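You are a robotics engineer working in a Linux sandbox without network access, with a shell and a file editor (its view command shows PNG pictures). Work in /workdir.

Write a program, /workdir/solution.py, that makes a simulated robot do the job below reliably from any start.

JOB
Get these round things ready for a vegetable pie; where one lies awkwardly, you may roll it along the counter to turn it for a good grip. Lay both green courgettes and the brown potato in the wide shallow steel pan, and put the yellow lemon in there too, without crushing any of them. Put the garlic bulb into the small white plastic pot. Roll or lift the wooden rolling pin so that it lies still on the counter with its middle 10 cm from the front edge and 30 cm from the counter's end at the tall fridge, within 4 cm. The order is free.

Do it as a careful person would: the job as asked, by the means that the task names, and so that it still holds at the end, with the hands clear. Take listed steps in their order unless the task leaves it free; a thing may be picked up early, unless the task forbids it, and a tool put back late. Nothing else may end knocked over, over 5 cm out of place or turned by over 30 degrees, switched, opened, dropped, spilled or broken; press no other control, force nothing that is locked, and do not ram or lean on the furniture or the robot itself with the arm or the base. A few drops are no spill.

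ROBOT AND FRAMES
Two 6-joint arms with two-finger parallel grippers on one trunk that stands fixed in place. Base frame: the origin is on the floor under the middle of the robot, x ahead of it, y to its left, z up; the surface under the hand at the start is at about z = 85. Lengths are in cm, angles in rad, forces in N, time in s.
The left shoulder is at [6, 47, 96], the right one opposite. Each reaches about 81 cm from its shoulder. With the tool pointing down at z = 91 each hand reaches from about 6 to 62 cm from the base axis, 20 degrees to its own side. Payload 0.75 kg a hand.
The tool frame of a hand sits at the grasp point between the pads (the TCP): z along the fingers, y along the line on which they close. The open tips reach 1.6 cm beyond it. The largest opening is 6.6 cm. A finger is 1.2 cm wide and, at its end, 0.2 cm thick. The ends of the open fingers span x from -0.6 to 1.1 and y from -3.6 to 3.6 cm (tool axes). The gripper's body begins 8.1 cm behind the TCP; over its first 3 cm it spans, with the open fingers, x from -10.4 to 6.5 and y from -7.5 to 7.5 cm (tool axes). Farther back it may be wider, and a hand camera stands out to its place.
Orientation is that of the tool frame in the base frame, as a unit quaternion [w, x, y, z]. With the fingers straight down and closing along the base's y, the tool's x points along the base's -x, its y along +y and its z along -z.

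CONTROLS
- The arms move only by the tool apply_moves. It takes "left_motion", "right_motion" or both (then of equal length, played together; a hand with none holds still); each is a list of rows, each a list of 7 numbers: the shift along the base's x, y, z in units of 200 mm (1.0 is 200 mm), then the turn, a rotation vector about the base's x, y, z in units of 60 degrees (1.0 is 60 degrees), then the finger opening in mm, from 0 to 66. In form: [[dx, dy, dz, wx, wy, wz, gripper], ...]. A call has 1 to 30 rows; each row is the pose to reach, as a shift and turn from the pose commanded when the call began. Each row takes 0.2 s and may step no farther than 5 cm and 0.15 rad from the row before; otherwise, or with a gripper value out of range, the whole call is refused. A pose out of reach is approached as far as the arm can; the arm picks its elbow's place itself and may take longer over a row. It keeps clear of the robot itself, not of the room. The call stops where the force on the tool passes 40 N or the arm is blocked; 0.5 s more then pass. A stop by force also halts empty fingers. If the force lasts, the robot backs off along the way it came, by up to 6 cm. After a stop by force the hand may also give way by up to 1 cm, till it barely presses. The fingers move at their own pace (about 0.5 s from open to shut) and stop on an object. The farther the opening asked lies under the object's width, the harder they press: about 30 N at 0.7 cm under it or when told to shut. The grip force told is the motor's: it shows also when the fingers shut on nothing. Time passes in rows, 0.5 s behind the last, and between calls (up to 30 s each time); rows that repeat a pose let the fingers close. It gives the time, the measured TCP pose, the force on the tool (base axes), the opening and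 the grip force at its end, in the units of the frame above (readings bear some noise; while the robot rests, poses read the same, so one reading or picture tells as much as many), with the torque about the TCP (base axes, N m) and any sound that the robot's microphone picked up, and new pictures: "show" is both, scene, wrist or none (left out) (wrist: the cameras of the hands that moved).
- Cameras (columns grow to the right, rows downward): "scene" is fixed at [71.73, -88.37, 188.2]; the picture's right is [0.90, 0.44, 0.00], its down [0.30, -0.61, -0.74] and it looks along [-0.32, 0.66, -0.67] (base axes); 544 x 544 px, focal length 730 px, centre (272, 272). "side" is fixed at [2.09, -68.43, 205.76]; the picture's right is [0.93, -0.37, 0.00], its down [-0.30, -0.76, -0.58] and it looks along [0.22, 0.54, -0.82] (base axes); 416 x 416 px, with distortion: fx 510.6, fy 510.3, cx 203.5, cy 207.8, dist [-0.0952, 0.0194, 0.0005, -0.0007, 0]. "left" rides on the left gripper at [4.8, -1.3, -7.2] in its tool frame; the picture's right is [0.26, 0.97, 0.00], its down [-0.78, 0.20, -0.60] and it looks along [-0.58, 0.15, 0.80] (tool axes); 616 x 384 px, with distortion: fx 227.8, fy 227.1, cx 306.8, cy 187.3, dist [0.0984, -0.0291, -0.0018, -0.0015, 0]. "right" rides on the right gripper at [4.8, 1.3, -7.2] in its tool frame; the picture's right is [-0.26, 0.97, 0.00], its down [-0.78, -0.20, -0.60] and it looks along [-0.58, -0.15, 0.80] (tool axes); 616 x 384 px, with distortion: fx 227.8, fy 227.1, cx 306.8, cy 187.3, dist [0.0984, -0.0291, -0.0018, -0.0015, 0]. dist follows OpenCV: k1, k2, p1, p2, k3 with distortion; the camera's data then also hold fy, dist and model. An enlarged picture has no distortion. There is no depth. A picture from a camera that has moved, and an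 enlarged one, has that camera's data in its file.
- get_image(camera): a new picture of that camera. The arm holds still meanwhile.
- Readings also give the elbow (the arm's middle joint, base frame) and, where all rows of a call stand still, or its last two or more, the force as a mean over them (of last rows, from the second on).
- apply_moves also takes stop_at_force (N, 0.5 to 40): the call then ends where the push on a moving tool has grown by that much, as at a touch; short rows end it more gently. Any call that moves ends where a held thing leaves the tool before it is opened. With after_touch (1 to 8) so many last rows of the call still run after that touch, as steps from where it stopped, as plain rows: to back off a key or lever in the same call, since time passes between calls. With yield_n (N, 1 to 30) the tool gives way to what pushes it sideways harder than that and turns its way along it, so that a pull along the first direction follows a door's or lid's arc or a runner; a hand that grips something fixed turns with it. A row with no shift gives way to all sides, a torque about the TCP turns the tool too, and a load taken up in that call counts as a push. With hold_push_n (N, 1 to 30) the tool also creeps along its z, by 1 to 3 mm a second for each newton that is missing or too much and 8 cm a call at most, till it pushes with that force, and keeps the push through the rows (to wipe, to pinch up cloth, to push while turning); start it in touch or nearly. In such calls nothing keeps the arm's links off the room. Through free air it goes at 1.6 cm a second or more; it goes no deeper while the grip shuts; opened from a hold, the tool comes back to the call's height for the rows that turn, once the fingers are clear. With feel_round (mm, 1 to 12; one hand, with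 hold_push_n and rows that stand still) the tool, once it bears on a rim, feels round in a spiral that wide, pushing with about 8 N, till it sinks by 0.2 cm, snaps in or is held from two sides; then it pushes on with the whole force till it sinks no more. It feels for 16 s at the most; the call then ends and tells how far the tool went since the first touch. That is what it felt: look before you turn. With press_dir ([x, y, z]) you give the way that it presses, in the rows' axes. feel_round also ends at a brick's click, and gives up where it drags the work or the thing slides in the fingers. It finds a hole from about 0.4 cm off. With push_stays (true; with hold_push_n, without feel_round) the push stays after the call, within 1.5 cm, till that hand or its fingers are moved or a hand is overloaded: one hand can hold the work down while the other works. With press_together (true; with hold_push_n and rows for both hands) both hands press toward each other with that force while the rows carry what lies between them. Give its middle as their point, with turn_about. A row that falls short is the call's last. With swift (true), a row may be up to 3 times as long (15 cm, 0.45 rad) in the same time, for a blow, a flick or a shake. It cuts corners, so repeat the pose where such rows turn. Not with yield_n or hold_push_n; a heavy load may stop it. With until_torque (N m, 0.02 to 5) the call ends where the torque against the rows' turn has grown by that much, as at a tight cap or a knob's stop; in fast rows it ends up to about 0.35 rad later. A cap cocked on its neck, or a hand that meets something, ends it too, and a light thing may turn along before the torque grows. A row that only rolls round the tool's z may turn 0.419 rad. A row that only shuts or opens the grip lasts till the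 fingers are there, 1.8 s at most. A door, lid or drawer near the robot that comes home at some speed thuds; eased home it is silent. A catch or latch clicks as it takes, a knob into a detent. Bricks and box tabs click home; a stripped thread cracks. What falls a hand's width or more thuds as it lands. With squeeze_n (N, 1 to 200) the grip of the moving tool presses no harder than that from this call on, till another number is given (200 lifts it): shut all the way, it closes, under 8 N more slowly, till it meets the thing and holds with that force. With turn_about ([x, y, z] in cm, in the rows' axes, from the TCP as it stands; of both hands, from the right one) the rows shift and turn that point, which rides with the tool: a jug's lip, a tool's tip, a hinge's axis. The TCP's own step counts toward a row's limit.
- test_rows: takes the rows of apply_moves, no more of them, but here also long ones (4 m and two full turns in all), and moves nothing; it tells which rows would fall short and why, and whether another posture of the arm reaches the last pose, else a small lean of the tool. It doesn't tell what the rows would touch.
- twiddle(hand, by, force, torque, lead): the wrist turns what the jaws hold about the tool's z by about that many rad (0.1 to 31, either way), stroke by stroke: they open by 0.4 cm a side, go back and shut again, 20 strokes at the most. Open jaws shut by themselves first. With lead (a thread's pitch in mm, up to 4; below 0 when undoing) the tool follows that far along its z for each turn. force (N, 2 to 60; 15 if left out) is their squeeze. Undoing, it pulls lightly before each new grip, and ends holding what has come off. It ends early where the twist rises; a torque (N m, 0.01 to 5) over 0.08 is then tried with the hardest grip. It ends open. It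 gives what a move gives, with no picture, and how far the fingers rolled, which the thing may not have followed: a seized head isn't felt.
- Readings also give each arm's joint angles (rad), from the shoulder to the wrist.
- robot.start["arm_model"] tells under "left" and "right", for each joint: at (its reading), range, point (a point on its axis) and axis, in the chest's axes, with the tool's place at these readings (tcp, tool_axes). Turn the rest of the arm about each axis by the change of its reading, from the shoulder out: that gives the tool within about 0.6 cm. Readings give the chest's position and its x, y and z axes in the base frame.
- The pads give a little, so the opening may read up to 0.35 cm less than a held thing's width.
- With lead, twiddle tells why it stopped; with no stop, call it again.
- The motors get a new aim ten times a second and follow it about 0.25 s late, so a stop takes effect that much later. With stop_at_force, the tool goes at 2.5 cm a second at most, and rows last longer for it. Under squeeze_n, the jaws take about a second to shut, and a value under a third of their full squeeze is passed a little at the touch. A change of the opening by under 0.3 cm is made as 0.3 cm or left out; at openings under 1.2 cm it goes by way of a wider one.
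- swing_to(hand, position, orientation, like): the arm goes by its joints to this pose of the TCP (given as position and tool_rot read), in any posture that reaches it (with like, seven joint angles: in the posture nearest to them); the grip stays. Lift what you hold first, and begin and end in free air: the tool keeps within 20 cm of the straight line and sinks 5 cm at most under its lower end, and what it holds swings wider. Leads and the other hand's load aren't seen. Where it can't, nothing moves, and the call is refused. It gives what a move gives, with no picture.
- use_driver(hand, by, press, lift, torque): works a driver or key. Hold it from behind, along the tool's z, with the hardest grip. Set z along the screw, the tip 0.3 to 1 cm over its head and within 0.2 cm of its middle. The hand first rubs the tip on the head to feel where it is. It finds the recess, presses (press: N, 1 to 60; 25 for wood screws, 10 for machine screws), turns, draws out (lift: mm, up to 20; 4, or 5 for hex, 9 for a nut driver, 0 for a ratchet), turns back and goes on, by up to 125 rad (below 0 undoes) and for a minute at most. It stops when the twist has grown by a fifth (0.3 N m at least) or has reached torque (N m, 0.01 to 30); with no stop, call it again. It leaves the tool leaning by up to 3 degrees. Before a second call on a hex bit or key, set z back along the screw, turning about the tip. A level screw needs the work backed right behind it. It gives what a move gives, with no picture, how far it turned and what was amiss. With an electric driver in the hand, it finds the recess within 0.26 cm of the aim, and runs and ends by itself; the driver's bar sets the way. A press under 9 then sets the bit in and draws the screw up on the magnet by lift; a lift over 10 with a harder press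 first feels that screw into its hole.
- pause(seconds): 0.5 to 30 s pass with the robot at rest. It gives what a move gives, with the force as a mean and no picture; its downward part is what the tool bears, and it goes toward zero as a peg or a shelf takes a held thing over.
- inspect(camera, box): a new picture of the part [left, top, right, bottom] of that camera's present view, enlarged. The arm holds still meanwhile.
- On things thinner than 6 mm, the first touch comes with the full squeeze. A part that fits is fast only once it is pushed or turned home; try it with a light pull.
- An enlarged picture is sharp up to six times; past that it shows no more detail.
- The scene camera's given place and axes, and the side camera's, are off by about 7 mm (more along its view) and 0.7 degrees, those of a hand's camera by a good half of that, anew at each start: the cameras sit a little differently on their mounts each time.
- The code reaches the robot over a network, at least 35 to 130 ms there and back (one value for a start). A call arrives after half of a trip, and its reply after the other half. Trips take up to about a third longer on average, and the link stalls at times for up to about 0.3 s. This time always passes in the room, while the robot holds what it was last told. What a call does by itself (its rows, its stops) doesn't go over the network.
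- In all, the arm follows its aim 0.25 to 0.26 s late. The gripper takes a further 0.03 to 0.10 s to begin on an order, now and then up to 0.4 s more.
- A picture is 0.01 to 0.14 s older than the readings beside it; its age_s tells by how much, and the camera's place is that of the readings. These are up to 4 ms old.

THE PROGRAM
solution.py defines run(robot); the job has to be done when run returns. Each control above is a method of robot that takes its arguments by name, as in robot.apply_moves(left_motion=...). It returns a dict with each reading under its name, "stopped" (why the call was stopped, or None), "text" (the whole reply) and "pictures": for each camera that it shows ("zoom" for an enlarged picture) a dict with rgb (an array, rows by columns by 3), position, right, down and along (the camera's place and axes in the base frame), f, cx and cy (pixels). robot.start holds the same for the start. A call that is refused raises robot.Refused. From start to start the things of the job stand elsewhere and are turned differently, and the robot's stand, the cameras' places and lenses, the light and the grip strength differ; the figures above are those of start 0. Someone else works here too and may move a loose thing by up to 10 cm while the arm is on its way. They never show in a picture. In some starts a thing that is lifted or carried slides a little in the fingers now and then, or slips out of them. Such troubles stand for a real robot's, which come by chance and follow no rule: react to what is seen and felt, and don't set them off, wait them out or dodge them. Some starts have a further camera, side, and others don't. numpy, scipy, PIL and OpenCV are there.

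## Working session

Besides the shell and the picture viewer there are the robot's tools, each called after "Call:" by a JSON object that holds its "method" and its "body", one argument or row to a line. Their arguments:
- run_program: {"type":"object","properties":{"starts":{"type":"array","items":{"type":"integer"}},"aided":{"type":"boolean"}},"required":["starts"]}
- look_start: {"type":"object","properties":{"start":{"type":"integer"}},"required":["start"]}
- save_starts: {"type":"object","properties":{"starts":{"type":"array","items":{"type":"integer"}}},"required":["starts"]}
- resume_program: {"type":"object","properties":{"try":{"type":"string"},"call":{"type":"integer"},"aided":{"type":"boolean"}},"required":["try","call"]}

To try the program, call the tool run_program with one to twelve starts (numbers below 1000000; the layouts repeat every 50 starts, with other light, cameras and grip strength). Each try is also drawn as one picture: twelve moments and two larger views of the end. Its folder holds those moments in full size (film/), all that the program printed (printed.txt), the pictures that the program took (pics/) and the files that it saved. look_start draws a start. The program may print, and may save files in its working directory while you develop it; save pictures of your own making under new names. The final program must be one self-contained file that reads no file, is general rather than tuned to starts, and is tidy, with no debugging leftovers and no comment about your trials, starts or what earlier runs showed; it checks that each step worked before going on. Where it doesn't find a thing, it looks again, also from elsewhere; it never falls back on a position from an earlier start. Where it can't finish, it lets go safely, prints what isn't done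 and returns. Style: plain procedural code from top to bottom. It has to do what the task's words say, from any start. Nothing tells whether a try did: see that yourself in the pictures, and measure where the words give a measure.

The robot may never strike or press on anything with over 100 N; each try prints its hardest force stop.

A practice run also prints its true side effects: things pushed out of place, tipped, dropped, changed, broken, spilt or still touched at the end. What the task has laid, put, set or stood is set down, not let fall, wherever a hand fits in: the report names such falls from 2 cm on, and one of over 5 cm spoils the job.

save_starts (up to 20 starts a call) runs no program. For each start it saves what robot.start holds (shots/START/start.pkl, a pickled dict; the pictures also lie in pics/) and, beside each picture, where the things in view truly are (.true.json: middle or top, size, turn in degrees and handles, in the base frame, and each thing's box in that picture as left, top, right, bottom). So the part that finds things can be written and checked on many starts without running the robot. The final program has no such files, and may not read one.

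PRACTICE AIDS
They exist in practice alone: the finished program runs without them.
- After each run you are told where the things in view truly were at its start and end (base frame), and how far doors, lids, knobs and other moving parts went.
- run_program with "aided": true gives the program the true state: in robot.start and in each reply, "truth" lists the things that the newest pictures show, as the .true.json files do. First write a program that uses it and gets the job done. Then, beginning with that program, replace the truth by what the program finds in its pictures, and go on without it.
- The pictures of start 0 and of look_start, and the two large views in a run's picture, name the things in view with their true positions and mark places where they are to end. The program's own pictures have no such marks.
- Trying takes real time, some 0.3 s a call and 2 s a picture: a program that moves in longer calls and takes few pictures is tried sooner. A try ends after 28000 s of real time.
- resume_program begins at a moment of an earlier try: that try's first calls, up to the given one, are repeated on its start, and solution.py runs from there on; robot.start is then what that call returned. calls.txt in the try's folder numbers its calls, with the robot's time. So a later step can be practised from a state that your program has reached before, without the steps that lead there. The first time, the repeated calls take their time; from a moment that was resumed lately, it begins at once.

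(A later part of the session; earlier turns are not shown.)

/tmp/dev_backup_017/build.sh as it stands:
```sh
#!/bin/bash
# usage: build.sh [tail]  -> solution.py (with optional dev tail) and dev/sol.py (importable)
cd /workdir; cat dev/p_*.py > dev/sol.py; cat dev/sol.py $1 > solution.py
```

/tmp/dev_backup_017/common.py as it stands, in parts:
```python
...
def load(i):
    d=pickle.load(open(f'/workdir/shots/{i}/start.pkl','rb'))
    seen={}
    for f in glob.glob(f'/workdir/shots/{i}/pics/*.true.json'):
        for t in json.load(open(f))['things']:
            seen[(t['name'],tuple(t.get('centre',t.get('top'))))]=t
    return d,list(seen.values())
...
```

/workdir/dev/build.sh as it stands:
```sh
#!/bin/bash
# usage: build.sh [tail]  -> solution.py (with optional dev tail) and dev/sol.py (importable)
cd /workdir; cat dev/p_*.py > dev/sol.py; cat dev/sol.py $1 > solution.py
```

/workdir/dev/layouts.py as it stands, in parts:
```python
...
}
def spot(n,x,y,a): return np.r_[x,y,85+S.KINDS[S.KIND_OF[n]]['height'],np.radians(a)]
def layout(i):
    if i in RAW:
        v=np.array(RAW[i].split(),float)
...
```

Call:
{"method": "run_program", "body": {
  "starts": [32,33,34,35,36,37,38,39,40,41,42,43]
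}}

```text
start 32: the program ran to its end; ended at 443 s after 228 calls; force stops 1, the hardest at 40 N; side effects: none; picture: runs/031_start32/film.png
truly, at the start (base frame, cm): courgette middle [62.6, -24.1, 87.1], turned -141.0 degrees; wide steel pan middle [61.2, 7.0, 88.2], turned -10.0 degrees; courgette middle [53.4, 30.7, 87.1], turned 172.0 degrees; unpeeled potato middle [34.9, 30.4, 87.4], turned 103.0 degrees; garlic middle [51.8, 50.2, 87.1], turned 87.0 degrees; deli pot middle [67.8, 41.9, 88.1], turned 27.0 degrees; lemon middle [36.9, -30.9, 87.6], turned -64.0 degrees; rolling pin middle [36.9, 2.6, 87.6], turned -95.0 degrees; cooled counter top top [71.0, -40.0, 85.0], turned -90.0 degrees; wiping cloth middle [45.2, -80.1, 85.0], its own corners [[31.3, -69.4, 85.1], [34.2, -93.2, 85.1], [58.2, -90.5, 85.1], [55.4, -66.8, 85.1]], 100% lying open; mince portion middle [66.0, -68.0, 88.9], turned 56.0 degrees; mince portion middle [66.0, -58.0, 88.9], turned 67.0 degrees; mince portion middle [66.0, -48.0, 88.9], turned -174.0 degrees; prep board middle [71.0, -58.0, 85.9], turned -88.0 degrees; mince portion middle [76.0, -58.0, 88.9], turned -101.0 degrees
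truly, at the end (base frame, cm): courgette middle [64.9, 10.5, 87.1], turned -37.0 degrees; wide steel pan middle [61.2, 7.0, 88.2], turned -10.0 degrees; courgette middle [59.4, 6.5, 87.1], turned 162.0 degrees; unpeeled potato middle [52.7, 13.2, 87.8], turned 180.0 degrees; garlic middle [67.6, 43.8, 87.4], turned -15.0 degrees; deli pot middle [67.1, 43.2, 88.1], turned 27.0 degrees; lemon middle [53.8, 1.9, 88.0], turned -105.0 degrees; rolling pin middle [39.0, 24.5, 87.5], turned -84.0 degrees; cooled counter top top [71.0, -40.0, 85.0], turned -90.0 degrees
All is in place.

start 33: the program ran to its end; ended at 411 s after 227 calls; force stops 0; side effects: none; picture: runs/031_start33/film.png
truly, at the start (base frame, cm): courgette middle [61.0, -18.9, 87.1], turned -164.0 degrees; wide steel pan middle [62.3, 8.8, 88.2], turned -85.0 degrees; courgette middle [55.1, 30.0, 87.1], turned 0.0 degrees; unpeeled potato middle [30.8, 46.2, 87.4], turned -31.0 degrees; garlic middle [61.9, 39.8, 87.1], turned 107.0 degrees; deli pot middle [57.6, 50.9, 88.1], turned -127.0 degrees; lemon middle [32.3, -23.5, 87.6], turned -13.0 degrees; rolling pin middle [31.3, 7.2, 87.6], turned 71.0 degrees; cooled counter top top [66.0, -35.0, 85.0], turned -90.0 degrees; wiping cloth middle [40.2, -75.1, 85.0], its own corners [[26.3, -64.4, 85.1], [29.2, -88.2, 85.1], [53.2, -85.5, 85.1], [50.4, -61.8, 85.1]], 100% lying open; mince portion middle [61.0, -63.0, 88.9], turned 56.0 degrees; mince portion middle [61.0, -53.0, 88.9], turned 67.0 degrees; mince portion middle [61.0, -43.0, 88.9], turned -174.0 degrees; prep board middle [66.0, -53.0, 85.9], turned -88.0 degrees; mince portion middle [71.0, -53.0, 88.9], turned -101.0 degrees; mince portion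 middle [71.0, -43.0, 88.9], turned 175.0 degrees
truly, at the end (base frame, cm): courgette middle [60.4, 3.3, 87.1], turned -41.0 degrees; wide steel pan middle [62.3, 8.8, 88.2], turned -85.0 degrees; courgette middle [62.1, 10.9, 87.5], turned -25.0 degrees; unpeeled potato middle [59.2, 18.1, 87.8], turned -73.0 degrees; garlic middle [57.0, 50.8, 87.4], turned 118.0 degrees; deli pot middle [57.6, 50.9, 88.1], turned -127.0 degrees; lemon middle [65.6, 16.5, 88.0], turned -174.0 degrees; rolling pin middle [35.3, 29.6, 87.5], turned 88.0 degrees; cooled counter top top [66.0, -35.0, 85.0], turned -90.0 degrees
truly, parts that move: top cold drawer slides from 0 (shut) to 460 (open) mm: 0 at the start, 0 to 0 on the way, 0 at the end
All is in place.

start 34: the program ran to its end; ended at 323 s after 173 calls; force stops 0; side effects: none; picture: runs/031_start34/film.png
truly, at the start (base frame, cm): courgette middle [42.3, -24.5, 87.1], turned -87.0 degrees; wide steel pan middle [53.0, 3.4, 88.2], turned -90.0 degrees; courgette middle [50.8, 25.7, 87.1], turned -16.0 degrees; unpeeled potato middle [29.1, 35.5, 87.4], turned 16.0 degrees; garlic middle [40.2, 40.0, 87.1], turned 133.0 degrees; deli pot middle [61.2, 38.8, 88.1], turned 51.0 degrees; lemon middle [34.1, -33.3, 87.6], turned -110.0 degrees; rolling pin middle [33.0, 3.4, 87.6], turned -90.0 degrees; cooled counter top top [66.0, -45.0, 85.0], turned -90.0 degrees
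truly, at the end (base frame, cm): courgette middle [55.0, -3.4, 87.5], turned -136.0 degrees; wide steel pan middle [53.0, 3.4, 88.2], turned -90.0 degrees; courgette middle [52.6, 10.0, 87.1], turned 2.0 degrees; unpeeled potato middle [49.4, 4.1, 87.8], turned -47.0 degrees; garlic middle [61.3, 39.2, 87.5], turned 71.0 degrees; deli pot middle [61.2, 38.8, 88.1], turned 50.0 degrees; lemon middle [46.2, -4.0, 87.9], turned 176.0 degrees; rolling pin middle [34.8, 21.3, 87.6], turned -89.0 degrees; cooled counter top top [66.0, -45.0, 85.0], turned -90.0 degrees
truly, parts that move: top cold drawer slides from 0 (shut) to 460 (open) mm: 0 at the start, 0 to 0 on the way, 0 at the end
All is in place.

start 35: the program ran to its end; ended at 326 s after 177 calls; force stops 0; side effects: none; picture: runs/031_start35/film.png
truly, at the start (base frame, cm): courgette middle [51.5, -28.6, 87.1], turned -34.0 degrees; wide steel pan middle [59.2, -0.5, 88.2], turned 1.0 degrees; courgette middle [53.0, 20.8, 87.1], turned 0.0 degrees; unpeeled potato middle [47.2, 32.7, 87.4], turned -30.0 degrees; garlic middle [37.4, 38.2, 87.1], turned 113.0 degrees; deli pot middle [61.7, 41.8, 88.1], turned 111.0 degrees; lemon middle [37.8, -42.0, 87.6], turned -58.0 degrees; rolling pin middle [38.0, -2.2, 87.6], turned -90.0 degrees; cooled counter top top [71.0, -40.0, 85.0], turned -90.0 degrees
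truly, at the end (base frame, cm): courgette middle [59.6, -5.3, 87.1], turned -15.0 degrees; wide steel pan middle [59.2, -0.5, 88.2], turned 1.0 degrees; courgette middle [60.1, 3.0, 87.5], turned -29.0 degrees; unpeeled potato middle [49.8, 3.3, 87.8], turned 12.0 degrees; garlic middle [61.9, 40.9, 87.5], turned 140.0 degrees; deli pot middle [61.5, 41.2, 88.1], turned 108.0 degrees; lemon middle [49.2, -6.7, 87.9], turned 5.0 degrees; rolling pin middle [41.0, 24.7, 87.5], turned -104.0 degrees; cooled counter top top [71.0, -40.0, 85.0], turned -90.0 degrees
truly, parts that move: top cold drawer slides from 0 (shut) to 460 (open) mm: 0 at the start, 0 to 0 on the way, 0 at the end
All is in place.

start 36: the program ran to its end; ended at 373 s after 203 calls; force stops 0; side effects: none; picture: runs/031_start36/film.png
truly, at the start (base frame, cm): courgette middle [51.3, -23.7, 87.1], turned 109.0 degrees; wide steel pan middle [57.3, 13.4, 88.2], turned -96.0 degrees; courgette middle [49.5, 38.3, 87.1], turned -176.0 degrees; unpeeled potato middle [28.9, 47.6, 87.4], turned 1.0 degrees; garlic middle [38.8, 52.4, 87.1], turned 28.0 degrees; deli pot middle [60.8, 49.5, 88.1], turned -112.0 degrees; lemon middle [28.9, -14.7, 87.6], turned -128.0 degrees; rolling pin middle [32.6, 10.8, 87.6], turned 83.0 degrees; cooled counter top top [66.0, -40.0, 85.0], turned -90.0 degrees; mince portion middle [61.0, -48.0, 88.9], turned -174.0 degrees; mince portion middle [61.0, -58.0, 88.9], turned 67.0 degrees
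truly, at the end (base frame, cm): courgette middle [56.1, 3.9, 87.5], turned 161.0 degrees; wide steel pan middle [57.3, 13.4, 88.2], turned -96.0 degrees; courgette middle [58.3, 22.0, 87.5], turned 177.0 degrees; unpeeled potato middle [52.3, 16.7, 87.8], turned 38.0 degrees; garlic middle [61.1, 48.5, 87.4], turned 0.0 degrees; deli pot middle [60.7, 48.5, 88.1], turned -111.0 degrees; lemon middle [57.3, 12.8, 88.0], turned -45.0 degrees; rolling pin middle [35.6, 25.6, 87.5], turned 90.0 degrees; cooled counter top top [66.0, -40.0, 85.0], turned -90.0 degrees
truly, parts that move: top cold drawer slides from 0 (shut) to 460 (open) mm: 0 at the start, 0 to 0 on the way, 0 at the end
All is in place.

start 37: the program ran to its end; ended at 408 s after 210 calls; force stops 0; side effects: none; picture: runs/031_start37/film.png
truly, at the start (base frame, cm): courgette middle [56.0, -27.9, 87.1], turned -5.0 degrees; wide steel pan middle [60.5, -4.9, 88.2], turned 10.0 degrees; courgette middle [58.1, 25.5, 87.1], turned 170.0 degrees; unpeeled potato middle [31.8, 31.0, 87.4], turned -56.0 degrees; garlic middle [42.4, 29.9, 87.1], turned 20.0 degrees; deli pot middle [54.6, 38.1, 88.1], turned 119.0 degrees; lemon middle [31.9, -39.1, 87.6], turned -80.0 degrees; rolling pin middle [29.0, -5.0, 87.6], turned 95.0 degrees; cooled counter top top [66.0, -40.0, 85.0], turned -90.0 degrees
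truly, at the end (base frame, cm): courgette middle [57.2, -2.8, 87.5], turned 29.0 degrees; wide steel pan middle [60.4, -4.9, 88.2], turned 10.0 degrees; courgette middle [64.3, -9.4, 87.1], turned 42.0 degrees; unpeeled potato middle [51.7, -0.4, 88.0], turned -71.0 degrees; garlic middle [54.0, 38.4, 87.4], turned 23.0 degrees; deli pot middle [54.3, 38.2, 88.1], turned 119.0 degrees; lemon middle [53.6, -10.1, 87.9], turned -11.0 degrees; rolling pin middle [36.1, 25.4, 87.5], turned 94.0 degrees; cooled counter top top [66.0, -40.0, 85.0], turned -90.0 degrees
truly, parts that move: top cold drawer slides from 0 (shut) to 460 (open) mm: 0 at the start, 0 to 0 on the way, 0 at the end
All is in place.

start 38: the program ran to its end; ended at 314 s after 171 calls; force stops 0; side effects: none; picture: runs/031_start38/film.png
truly, at the start (base frame, cm): courgette middle [48.8, -26.2, 87.1], turned -156.0 degrees; wide steel pan middle [47.3, 1.8, 88.2], turned 14.0 degrees; courgette middle [43.2, 24.8, 87.1], turned 9.0 degrees; unpeeled potato middle [27.2, 37.3, 87.4], turned -157.0 degrees; garlic middle [37.3, 48.9, 87.1], turned -108.0 degrees; deli pot middle [41.4, 38.1, 88.1], turned -95.0 degrees; lemon middle [23.7, -28.9, 87.6], turned -170.0 degrees; rolling pin middle [23.6, 6.1, 87.6], turned 89.0 degrees; cooled counter top top [61.0, -35.0, 85.0], turned -90.0 degrees; mince portion middle [56.0, -43.0, 88.9], turned -174.0 degrees; mince portion middle [56.0, -53.0, 88.9], turned 67.0 degrees; mince portion middle [56.0, -63.0, 88.9], turned 56.0 degrees; wiping cloth middle [35.2, -75.1, 85.0], its own corners [[21.3, -64.4, 85.1], [24.2, -88.2, 85.1], [48.2, -85.5, 85.1], [45.4, -61.8, 85.1]], 100% lying open; prep board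 middle [61.0, -53.0, 85.9], turned -88.0 degrees; burger bun middle [68.7, 45.6, 87.1]
truly, at the end (base frame, cm): courgette middle [46.2, -4.2, 87.5], turned -165.0 degrees; wide steel pan middle [47.3, 1.8, 88.2], turned 14.0 degrees; courgette middle [47.5, 5.0, 87.5], turned -16.0 degrees; unpeeled potato middle [53.3, 9.8, 87.8], turned 114.0 degrees; garlic middle [41.3, 38.3, 87.4], turned -48.0 degrees; deli pot middle [41.3, 37.8, 88.1], turned -94.0 degrees; lemon middle [37.3, 1.5, 88.0], turned -167.0 degrees; rolling pin middle [28.5, 30.4, 87.5], turned 76.0 degrees; cooled counter top top [61.0, -35.0, 85.0], turned -90.0 degrees
truly, parts that move: middle counter door turns from 0 (shut) to 105 (open) degrees: 0 at the start, 0 to 0 on the way, 0 at the end
All is in place.

start 39: the program ran to its end; ended at 321 s after 176 calls; force stops 0; side effects: none; picture: runs/031_start39/film.png
truly, at the start (base frame, cm): courgette middle [49.4, -27.6, 87.1], turned 175.0 degrees; wide steel pan middle [56.4, -1.7, 88.2], turned 102.0 degrees; courgette middle [48.0, 20.7, 87.1], turned 0.0 degrees; unpeeled potato middle [31.3, 35.4, 87.4], turned -36.0 degrees; garlic middle [44.2, 44.0, 87.1], turned -37.0 degrees; deli pot middle [64.9, 24.3, 88.1], turned 74.0 degrees; lemon middle [35.6, -37.0, 87.6], turned -153.0 degrees; rolling pin middle [34.1, -3.2, 87.6], turned -85.0 degrees; cooled counter top top [66.0, -35.0, 85.0], turned -90.0 degrees
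truly, at the end (base frame, cm): courgette middle [58.3, -10.4, 87.5], turned -166.0 degrees; wide steel pan middle [56.4, -1.8, 88.2], turned 102.0 degrees; courgette middle [58.3, 2.7, 87.5], turned -45.0 degrees; unpeeled potato middle [49.8, 3.7, 87.8], turned 23.0 degrees; garlic middle [65.1, 25.5, 87.5], turned -104.0 degrees; deli pot middle [64.7, 24.7, 88.1], turned 72.0 degrees; lemon middle [54.7, -5.5, 87.9], turned -138.0 degrees; rolling pin middle [35.5, 29.1, 87.6], turned -88.0 degrees; cooled counter top top [66.0, -35.0, 85.0], turned -90.0 degrees
truly, parts that move: top cold drawer slides from 0 (shut) to 460 (open) mm: 0 at the start, 0 to 0 on the way, 0 at the end
All is in place.

start 40: the program ran to its end; ended at 385 s after 208 calls; force stops 0; side effects: none; picture: runs/031_start40/film.png
truly, at the start (base frame, cm): courgette middle [60.5, -15.2, 87.1], turned -143.0 degrees; wide steel pan middle [54.5, 9.1, 88.2], turned -177.0 degrees; courgette middle [57.9, 36.5, 87.1], turned -112.0 degrees; unpeeled potato middle [29.4, 42.1, 87.4], turned 36.0 degrees; garlic middle [42.8, 47.7, 87.1], turned 89.0 degrees; deli pot middle [60.1, 55.3, 88.1], turned -98.0 degrees; lemon middle [30.0, -16.8, 87.6], turned -64.0 degrees; rolling pin middle [29.6, 12.4, 87.6], turned -84.0 degrees; cooled counter top top [66.0, -35.0, 85.0], turned -90.0 degrees; mince portion middle [61.0, -43.0, 88.9], turned -174.0 degrees; mince portion middle [61.0, -53.0, 88.9], turned 67.0 degrees; wiping cloth middle [40.2, -75.1, 85.0], its own corners [[26.3, -64.4, 85.1], [29.2, -88.2, 85.1], [53.2, -85.5, 85.1], [50.4, -61.8, 85.1]], 100% lying open; mince portion middle [61.0, -63.0, 88.9], turned 56.0 degrees
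truly, at the end (base frame, cm): courgette middle [59.8, 9.5, 87.5], turned -57.0 degrees; wide steel pan middle [54.5, 9.1, 88.2], turned -177.0 degrees; courgette middle [52.9, 7.7, 87.5], turned 111.0 degrees; unpeeled potato middle [45.3, 12.1, 87.8], turned 14.0 degrees; garlic middle [60.8, 56.5, 87.4], turned 23.0 degrees; deli pot middle [60.0, 55.5, 88.1], turned -98.0 degrees; lemon middle [47.6, 2.6, 88.0], turned -56.0 degrees; rolling pin middle [36.2, 28.8, 87.5], turned -101.0 degrees; cooled counter top top [66.0, -35.0, 85.0], turned -90.0 degrees
truly, parts that move: top cold drawer slides from 0 (shut) to 460 (open) mm: 0 at the start, 0 to 0 on the way, 0 at the end
All is in place.

start 41: the program ran to its end; ended at 438 s after 248 calls; force stops 0; side effects: none; picture: runs/031_start41/film.png
truly, at the start (base frame, cm): courgette middle [43.0, -35.9, 87.1], turned -83.0 degrees; wide steel pan middle [54.2, -6.4, 88.2], turned -3.0 degrees; courgette middle [57.1, 19.5, 87.1], turned 8.0 degrees; unpeeled potato middle [39.5, 23.2, 87.4], turned -173.0 degrees; garlic middle [36.8, 38.6, 87.1], turned 125.0 degrees; deli pot middle [59.2, 34.4, 88.1], turned 157.0 degrees; lemon middle [32.4, -42.5, 87.6], turned -125.0 degrees; rolling pin middle [32.9, -7.1, 87.6], turned -91.0 degrees; cooled counter top top [66.0, -50.0, 85.0], turned -90.0 degrees
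truly, at the end (base frame, cm): courgette middle [54.0, -6.2, 87.5], turned -107.0 degrees; wide steel pan middle [54.2, -6.4, 88.2], turned -3.0 degrees; courgette middle [61.9, -8.6, 87.1], turned -124.0 degrees; unpeeled potato middle [48.2, -2.2, 87.8], turned 136.0 degrees; garlic middle [58.8, 35.2, 87.4], turned 37.0 degrees; deli pot middle [58.8, 35.3, 88.1], turned 158.0 degrees; lemon middle [44.7, -10.1, 88.0], turned 175.0 degrees; rolling pin middle [34.0, 16.1, 87.5], turned -91.0 degrees; cooled counter top top [66.0, -50.0, 85.0], turned -90.0 degrees
truly, parts that move: top cold drawer slides from 0 (shut) to 460 (open) mm: 0 at the start, 0 to 0 on the way, 0 at the end
All is in place.

start 42: the program ran to its end; ended at 364 s after 201 calls; force stops 0; side effects: none; picture: runs/031_start42/film.png
truly, at the start (base frame, cm): courgette middle [48.0, -26.8, 87.1], turned 0.0 degrees; wide steel pan middle [58.7, -3.9, 88.2], turned -154.0 degrees; courgette middle [44.2, 26.4, 87.1], turned 68.0 degrees; unpeeled potato middle [29.7, 34.5, 87.4], turned 46.0 degrees; garlic middle [47.7, 43.1, 87.1], turned 64.0 degrees; deli pot middle [62.5, 39.1, 88.1], turned 39.0 degrees; lemon middle [40.9, -39.7, 87.6], turned -126.0 degrees; rolling pin middle [33.0, -3.8, 87.6], turned -90.0 degrees; cooled counter top top [66.0, -30.0, 85.0], turned -90.0 degrees
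truly, at the end (base frame, cm): courgette middle [61.1, -6.9, 87.5], turned 58.0 degrees; wide steel pan middle [58.7, -3.9, 88.2], turned -154.0 degrees; courgette middle [57.9, 0.1, 87.5], turned -122.0 degrees; unpeeled potato middle [48.8, -1.6, 87.8], turned -53.0 degrees; garlic middle [62.5, 40.4, 87.5], turned -24.0 degrees; deli pot middle [61.7, 40.5, 88.1], turned 31.0 degrees; lemon middle [51.5, -11.4, 88.0], turned -153.0 degrees; rolling pin middle [34.1, 34.6, 87.5], turned -100.0 degrees; cooled counter top top [66.0, -30.0, 85.0], turned -90.0 degrees
truly, parts that move: top cold drawer slides from 0 (shut) to 460 (open) mm: 0 at the start, 0 to 0 on the way, 0 at the end
All is in place.

start 43: the program ran to its end; ended at 669 s after 350 calls; force stops 4, the hardest at 40 N; side effects: courgette was let fall 4 cm into its place; picture: runs/031_start43/film.png
truly, at the start (base frame, cm): courgette middle [54.2, -28.7, 87.1], turned 0.0 degrees; wide steel pan middle [64.7, -9.7, 88.2], turned -4.0 degrees; courgette middle [57.4, 11.1, 87.1], turned -174.0 degrees; unpeeled potato middle [34.1, 29.7, 87.4], turned 68.0 degrees; garlic middle [49.8, 21.8, 87.1], turned 120.0 degrees; deli pot middle [68.1, 22.5, 88.1], turned 73.0 degrees; lemon middle [37.0, -54.8, 87.6], turned 155.0 degrees; rolling pin middle [35.4, -13.2, 87.6], turned -101.0 degrees; cooled counter top top [71.0, -40.0, 85.0], turned -90.0 degrees
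truly, at the end (base frame, cm): courgette middle [63.4, -9.6, 87.1], turned 7.0 degrees; wide steel pan middle [64.0, -10.1, 88.2], turned -5.0 degrees; courgette middle [67.0, -13.6, 87.1], turned -175.0 degrees; unpeeled potato middle [59.8, -2.6, 87.8], turned 63.0 degrees; garlic middle [68.8, 22.4, 87.4], turned 136.0 degrees; deli pot middle [67.8, 22.5, 88.1], turned 74.0 degrees; lemon middle [51.9, -16.5, 88.1], turned -148.0 degrees; rolling pin middle [40.3, 25.8, 87.6], turned -90.0 degrees; cooled counter top top [71.0, -40.0, 85.0], turned -90.0 degrees
truly, parts that move: top cold drawer slides from 0 (shut) to 460 (open) mm: 0 at the start, 0 to 0 on the way, 0 at the end
All is in place.
```

View /workdir/runs/031_start43/film.png

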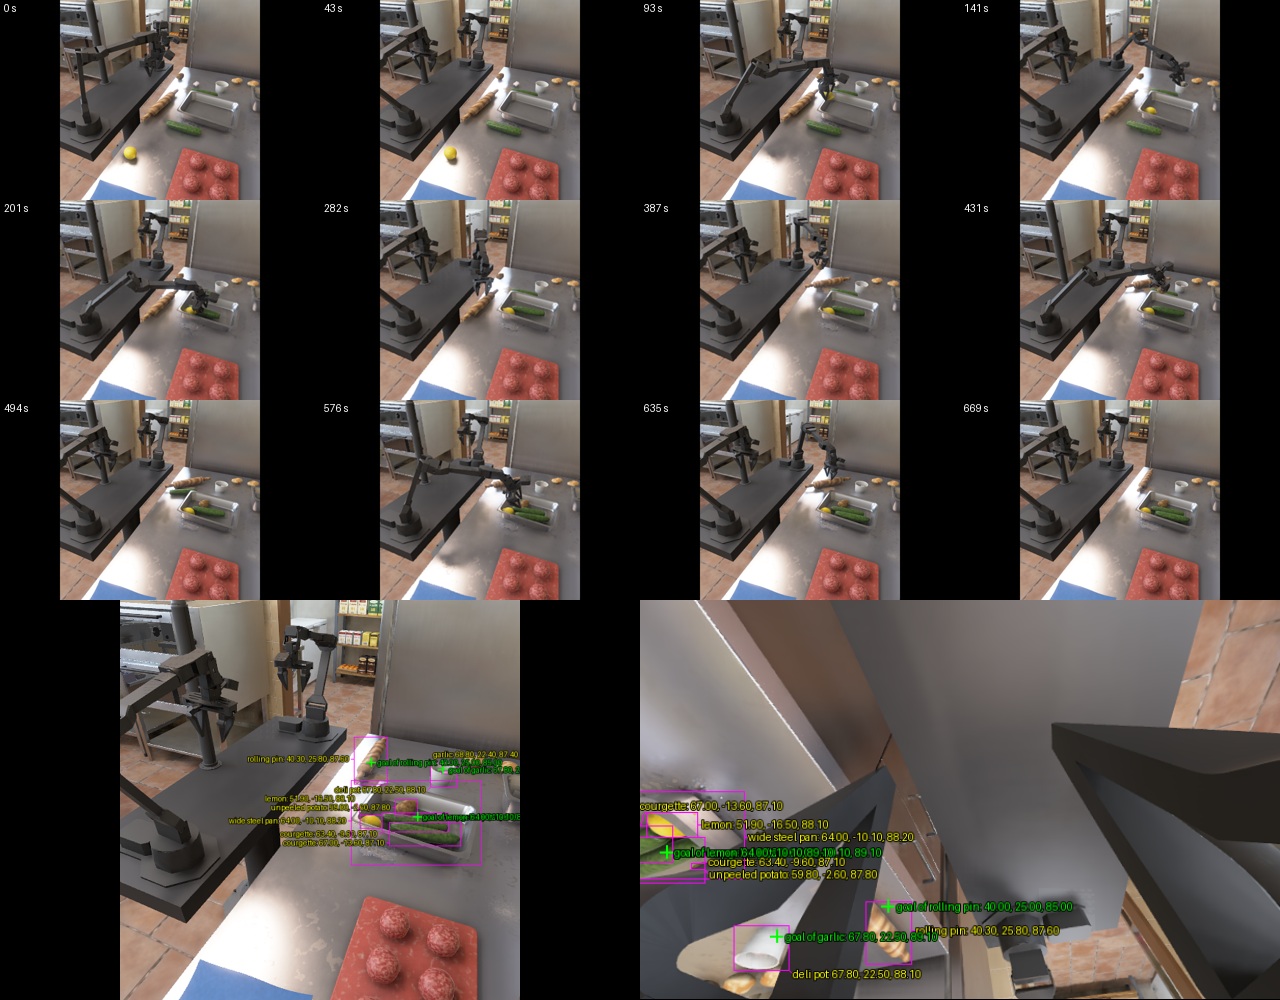

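```bash
cd /workdir; cd runs/031_start43; export OMP_NUM_THREADS=1; python3 - <<'E'
import cv2, numpy as np, glob, os, json
fs=sorted(glob.glob('pics/*_scene.png'))
print(len(fs), json.load(open(fs[3][:-3]+'json')) if os.path.exists(fs[3][:-3]+'json') else '')
ims=[]
for f in fs:
    im=cv2.imread(f)[60:480,100:544]; im=cv2.resize(im,(266,252)); cv2.putText(im,f[5:8],(3,16),0,0.55,(0,255,255),2); ims.append(im)
while len(ims)%6: ims.append(ims[0]*0)
cv2.imwrite('/tmp/m43.jpg',np.vstack([np.hstack(ims[i:i+6]) for i in range(0,len(ims),6)]),[1,88])
E
```

```text
34 {'position': [68.04, -96.1, 151.95], 'right': [0.9214, 0.3887, 0.0], 'down': [0.2233, -0.5294, -0.8185], 'along': [-0.3181, 0.7541, -0.5745], 'f': 456.4, 'cx': 272.0, 'cy': 272.0, 'age_s': 0.027}
```

View /tmp/m43.jpg

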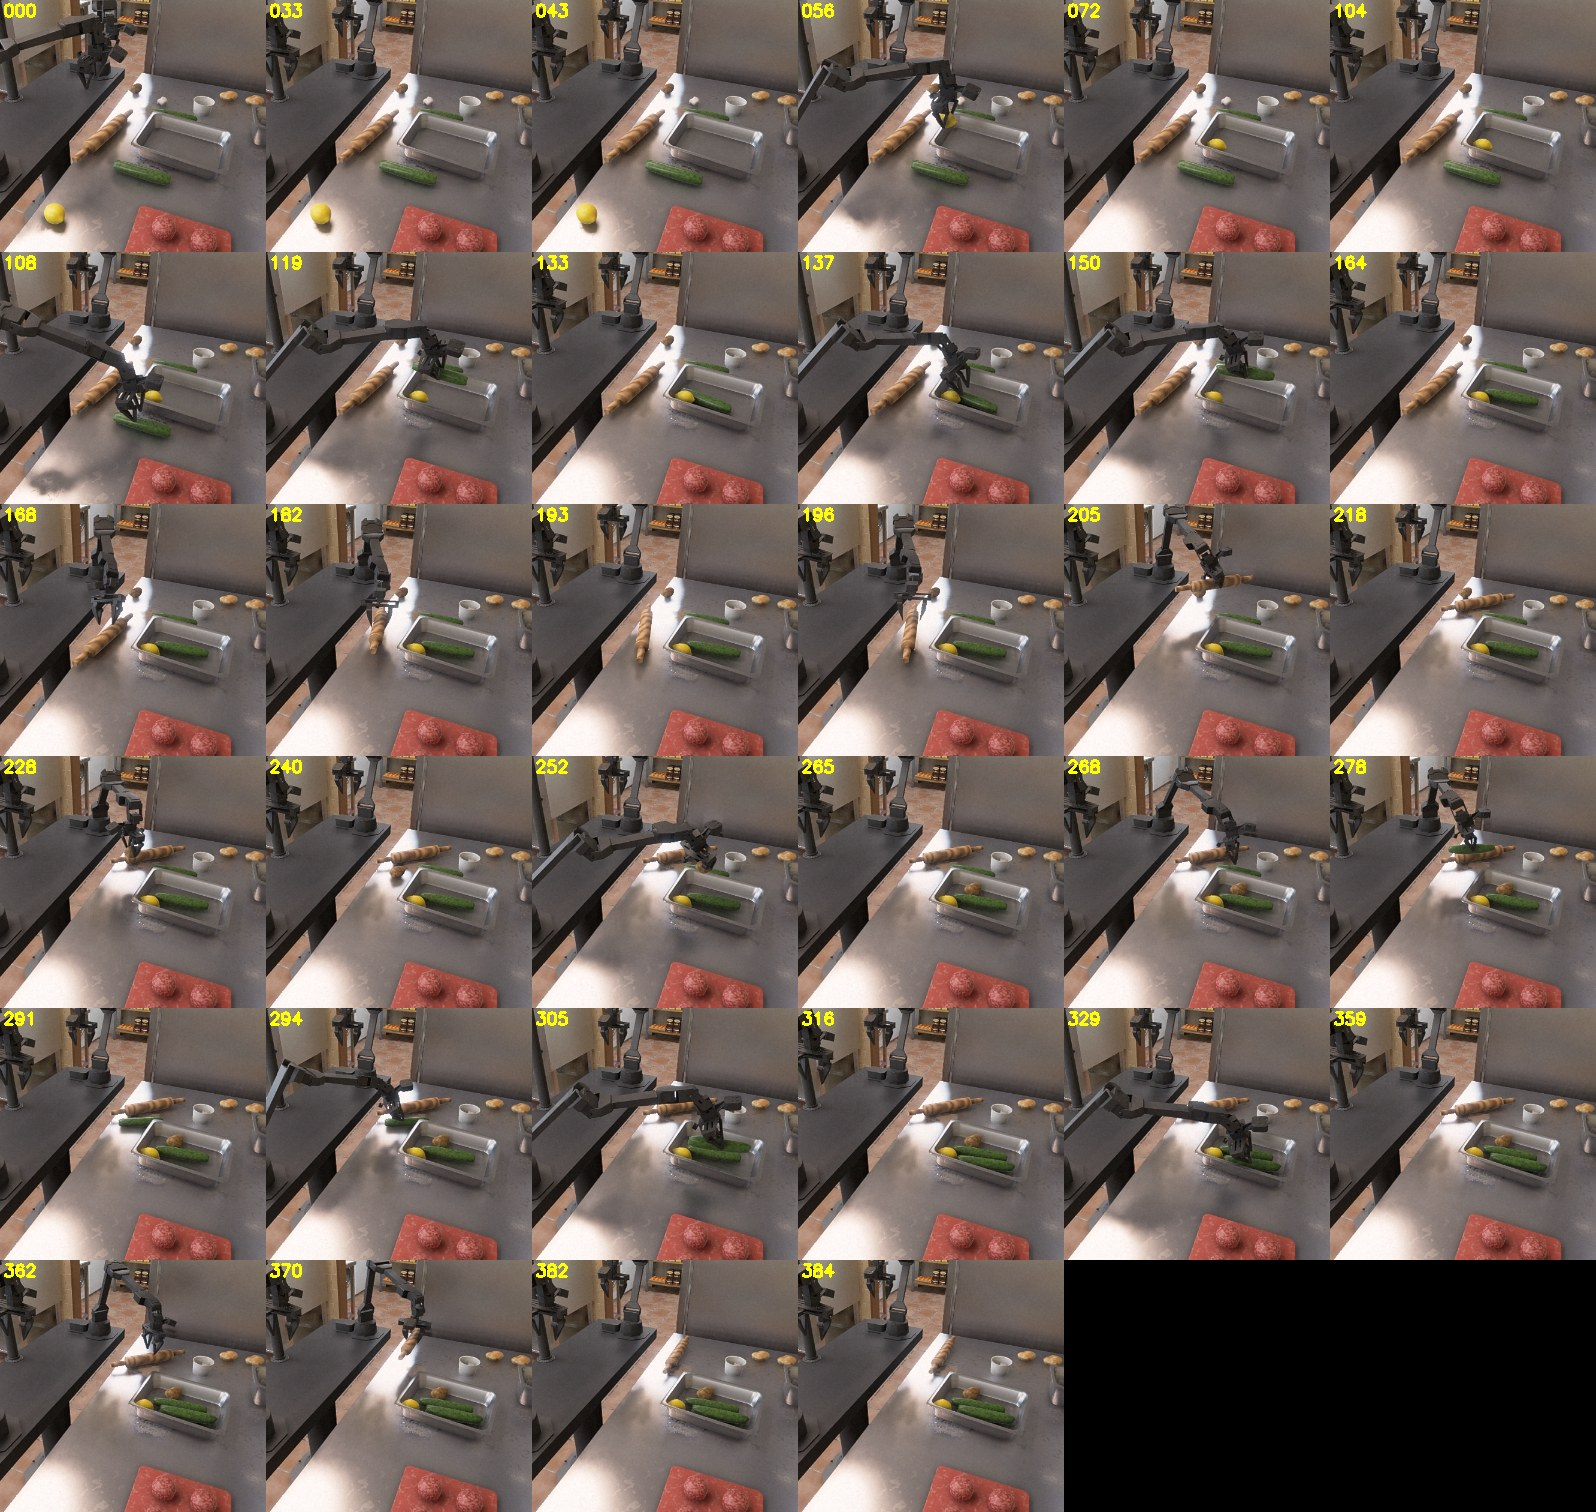

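```bash
cd /workdir; dev/build.sh dev/tail_log.py; python3 - <<'E'
s=open('/workdir/dev/layouts.py').read()
s=s.replace('''\n}\ndef spot''','''
32:"62.6 -24.1 -141 61.2 7 -10 53.4 30.7 172 34.9 30.4 103 51.8 50.2 87 67.8 41.9 27 36.9 -30.9 -64 36.9 2.6 -95 71 -40",
33:"61 -18.9 -164 62.3 8.8 -85 55.1 30 0 30.8 46.2 -31 61.9 39.8 107 57.6 50.9 -127 32.3 -23.5 -13 31.3 7.2 71 66 -35",
34:"42.3 -24.5 -87 53 3.4 -90 50.8 25.7 -16 29.1 35.5 16 40.2 40 133 61.2 38.8 51 34.1 -33.3 -110 33 3.4 -90 66 -45",
35:"51.5 -28.6 -34 59.2 -0.5 1 53 20.8 0 47.2 32.7 -30 37.4 38.2 113 61.7 41.8 111 37.8 -42 -58 38 -2.2 -90 71 -40",
36:"51.3 -23.7 109 57.3 13.4 -96 49.5 38.3 -176 28.9 47.6 1 38.8 52.4 28 60.8 49.5 -112 28.9 -14.7 -128 32.6 10.8 83 66 -40",
37:"56 -27.9 -5 60.5 -4.9 10 58.1 25.5 170 31.8 31 -56 42.4 29.9 20 54.6 38.1 119 31.9 -39.1 -80 29 -5 95 66 -40",
38:"48.8 -26.2 -156 47.3 1.8 14 43.2 24.8 9 27.2 37.3 -157 37.3 48.9 -108 41.4 38.1 -95 23.7 -28.9 -170 23.6 6.1 89 61 -35",
39:"49.4 -27.6 175 56.4 -1.7 102 48 20.7 0 31.3 35.4 -36 44.2 44 -37 64.9 24.3 74 35.6 -37 -153 34.1 -3.2 -85 66 -35",
40:"60.5 -15.2 -143 54.5 9.1 -177 57.9 36.5 -112 29.4 42.1 36 42.8 47.7 89 60.1 55.3 -98 30 -16.8 -64 29.6 12.4 -84 66 -35",
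41:"43 -35.9 -83 54.2 -6.4 -3 57.1 19.5 8 39.5 23.2 -173 36.8 38.6 125 59.2 34.4 157 32.4 -42.5 -125 32.9 -7.1 -91 66 -50",
42:"48 -26.8 0 58.7 -3.9 -154 44.2 26.4 68 29.7 34.5 46 47.7 43.1 64 62.5 39.1 39 40.9 -39.7 -126 33 -3.8 -90 66 -30",
43:"54.2 -28.7 0 64.7 -9.7 -4 57.4 11.1 -174 34.1 29.7 68 49.8 21.8 120 68.1 22.5 73 37 -54.8 155 35.4 -13.2 -101 71 -40",
}
def spot''')
open('/workdir/dev/layouts.py','w').write(s)
E
export OMP_NUM_THREADS=1; python3 dev/t_plan2.py 43 30 | cut -c1-300
```

```text
43 lem:r2.0 gar:l2.4 fir:r8.0 (55/20/-37 45/0/-37 @14,22,45) rol*:l8.0 pot*:l8.2 pot:r6.1 sec*:l11.7[F2.9] sec:r7.9[f2.5] (47/0/0 42/0/0 @10,25,90) rol:l0.0 
30 lem:r2.5 gar:l2.9[t4.3] fir:r11.7 pot:l13.8 (52/10/-12 41/0/-12 @9,26,56) rol:l5.3 sec*:l18.4 sec:r16.1 
```

Call:
{"method": "run_program", "body": {
  "starts": [43,93,143]
}}

```text
start 43: the program ran to its end; ended at 582 s after 306 calls; force stops 3, the hardest at 40 N; side effects: none; picture: runs/032_start43/film.png
truly, at the start (base frame, cm): courgette middle [54.2, -28.7, 87.1], turned 0.0 degrees; wide steel pan middle [64.7, -9.7, 88.2], turned -4.0 degrees; courgette middle [57.4, 11.1, 87.1], turned -174.0 degrees; unpeeled potato middle [34.1, 29.7, 87.4], turned 68.0 degrees; garlic middle [49.8, 21.8, 87.1], turned 120.0 degrees; deli pot middle [68.1, 22.5, 88.1], turned 73.0 degrees; lemon middle [37.0, -54.8, 87.6], turned 155.0 degrees; rolling pin middle [35.4, -13.2, 87.6], turned -101.0 degrees; cooled counter top top [71.0, -40.0, 85.0], turned -90.0 degrees
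truly, at the end (base frame, cm): courgette middle [61.5, -17.9, 87.5], turned -9.0 degrees; wide steel pan middle [64.5, -10.6, 88.2], turned -4.0 degrees; courgette middle [64.2, -7.1, 87.1], turned -7.0 degrees; unpeeled potato middle [66.4, -12.5, 87.8], turned 64.0 degrees; garlic middle [68.5, 23.1, 87.4], turned 135.0 degrees; deli pot middle [67.8, 22.5, 88.1], turned 74.0 degrees; lemon middle [55.1, -11.0, 87.9], turned 161.0 degrees; rolling pin middle [39.9, 25.7, 87.6], turned -90.0 degrees; cooled counter top top [71.0, -40.0, 85.0], turned -90.0 degrees
truly, parts that move: top cold drawer slides from 0 (shut) to 460 (open) mm: 0 at the start, 0 to 0 on the way, 0 at the end
PAN@30 lem:r OFF@54 gar:l FAIL@54 gar:l fir:r rol:r sec:l STOP 166 stopped in row 11 (left hand):; STOP 167 stopped in row 9 (left hand): ; STOP 168 stopped in row 9 (left hand): ; ASIDE@179 rol:l FAIL@179 rol:l pot:l pot:r sec:r rol:l All is in place.

start 93: the program ran to its end; ended at 558 s after 273 calls; force stops 6, the hardest at 40 N; side effects: rolling pin was dropped, not set down; picture: runs/032_start93/film.png
truly, at the start (base frame, cm): courgette middle [54.2, -28.7, 87.1], turned 0.0 degrees; wide steel pan middle [64.7, -9.7, 88.2], turned -4.0 degrees; courgette middle [57.4, 11.1, 87.1], turned -174.0 degrees; unpeeled potato middle [34.1, 29.7, 87.4], turned 68.0 degrees; garlic middle [49.8, 21.8, 87.1], turned 120.0 degrees; deli pot middle [68.1, 22.5, 88.1], turned 73.0 degrees; lemon middle [37.0, -54.8, 87.6], turned 155.0 degrees; rolling pin middle [35.4, -13.2, 87.6], turned -101.0 degrees; cooled counter top top [71.0, -40.0, 85.0], turned -90.0 degrees
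truly, at the end (base frame, cm): courgette middle [67.4, -12.8, 87.5], turned 41.0 degrees; wide steel pan middle [64.7, -9.8, 88.2], turned -4.0 degrees; courgette middle [63.8, -7.4, 87.1], turned 26.0 degrees; unpeeled potato middle [55.5, -2.3, 87.8], turned -175.0 degrees; garlic middle [68.2, 21.6, 87.4], turned 170.0 degrees; deli pot middle [67.5, 22.7, 88.1], turned 74.0 degrees; lemon middle [55.2, -15.9, 87.9], turned 167.0 degrees; rolling pin middle [21.2, -3.6, 7.1], turned -71.0 degrees; cooled counter top top [71.0, -40.0, 85.0], turned -90.0 degrees
truly, parts that move: top cold drawer slides from 0 (shut) to 460 (open) mm: 0 at the start, 0 to 0 on the way, 0 at the end
PAN@30 SEARCH potato@35 SEARCH garlic@39 lem:r gar:l fir:r STOP 119 stopped in row 10 (left hand):; STOP 120 stopped in row 10 (left hand):; STOP 121 stopped in row 10 (left hand):; STOP 123 stopped in row 5 (left hand): ; STOP 124 stopped in row 11 (left hand):; STOP 125 stopped in row 16 (left hand):; ASIDE@136 rol:l FAIL@136 SEARCH rolling pin@149 pot:l SEARCH rolling pin@180 pot:r SEARCH rolling pin@214 sec:l sec:r rol:l FAIL@270 Not found: rolling pin
Not in place: rolling pin

start 143: the program ran to its end; ended at 581 s after 276 calls; force stops 6, the hardest at 40 N; side effects: rolling pin on the floor; rolling pin was dropped, not set down; picture: runs/032_start143/film.png
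truly, at the start (base frame, cm): courgette middle [54.2, -28.7, 87.1], turned 0.0 degrees; wide steel pan middle [64.7, -9.7, 88.2], turned -4.0 degrees; courgette middle [57.4, 11.1, 87.1], turned -174.0 degrees; unpeeled potato middle [34.1, 29.7, 87.4], turned 68.0 degrees; garlic middle [49.8, 21.8, 87.1], turned 120.0 degrees; deli pot middle [68.1, 22.5, 88.1], turned 73.0 degrees; lemon middle [37.0, -54.8, 87.6], turned 155.0 degrees; rolling pin middle [35.4, -13.2, 87.6], turned -101.0 degrees; cooled counter top top [71.0, -40.0, 85.0], turned -90.0 degrees; wiping cloth middle [45.2, -80.1, 85.0], its own corners [[31.3, -69.4, 85.1], [34.2, -93.2, 85.1], [58.2, -90.5, 85.1], [55.4, -66.8, 85.1]], 100% lying open; mince portion middle [66.0, -68.0, 88.9], turned 56.0 degrees; mince portion middle [66.0, -58.0, 88.9], turned 67.0 degrees
truly, at the end (base frame, cm): courgette middle [60.5, -16.9, 87.5], turned -3.0 degrees; wide steel pan middle [64.5, -10.1, 88.2], turned -4.0 degrees; courgette middle [62.7, -5.8, 87.1], turned -5.0 degrees; unpeeled potato middle [66.2, -11.5, 87.8], turned -121.0 degrees; garlic middle [68.8, 22.7, 87.4], turned 145.0 degrees; deli pot middle [68.0, 22.5, 88.1], turned 73.0 degrees; lemon middle [54.4, -9.7, 87.9], turned 174.0 degrees; rolling pin middle [28.1, 61.9, 2.6], turned -55.0 degrees; cooled counter top top [71.0, -40.0, 85.0], turned -90.0 degrees
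truly, parts that move: top cold drawer slides from 0 (shut) to 460 (open) mm: 0 at the start, 0 to 0 on the way, 0 at the end
PAN@31 gar:l lem:r fir:r STOP 116 stopped in row 10 (left hand):; STOP 117 stopped in row 10 (left hand):; STOP 118 stopped in row 9 (left hand): ; STOP 120 stopped in row 5 (left hand): ; STOP 121 stopped in row 12 (left hand):; STOP 122 stopped in row 18 (left hand):; ASIDE@133 rol:l FAIL@133 SEARCH rolling pin@146 pot:l SEARCH rolling pin@179 pot:r SEARCH rolling pin@213 sec:l sec:r OFF@271 rol:l FAIL@271 Not found: rolling pin
Not in place: rolling pin
```

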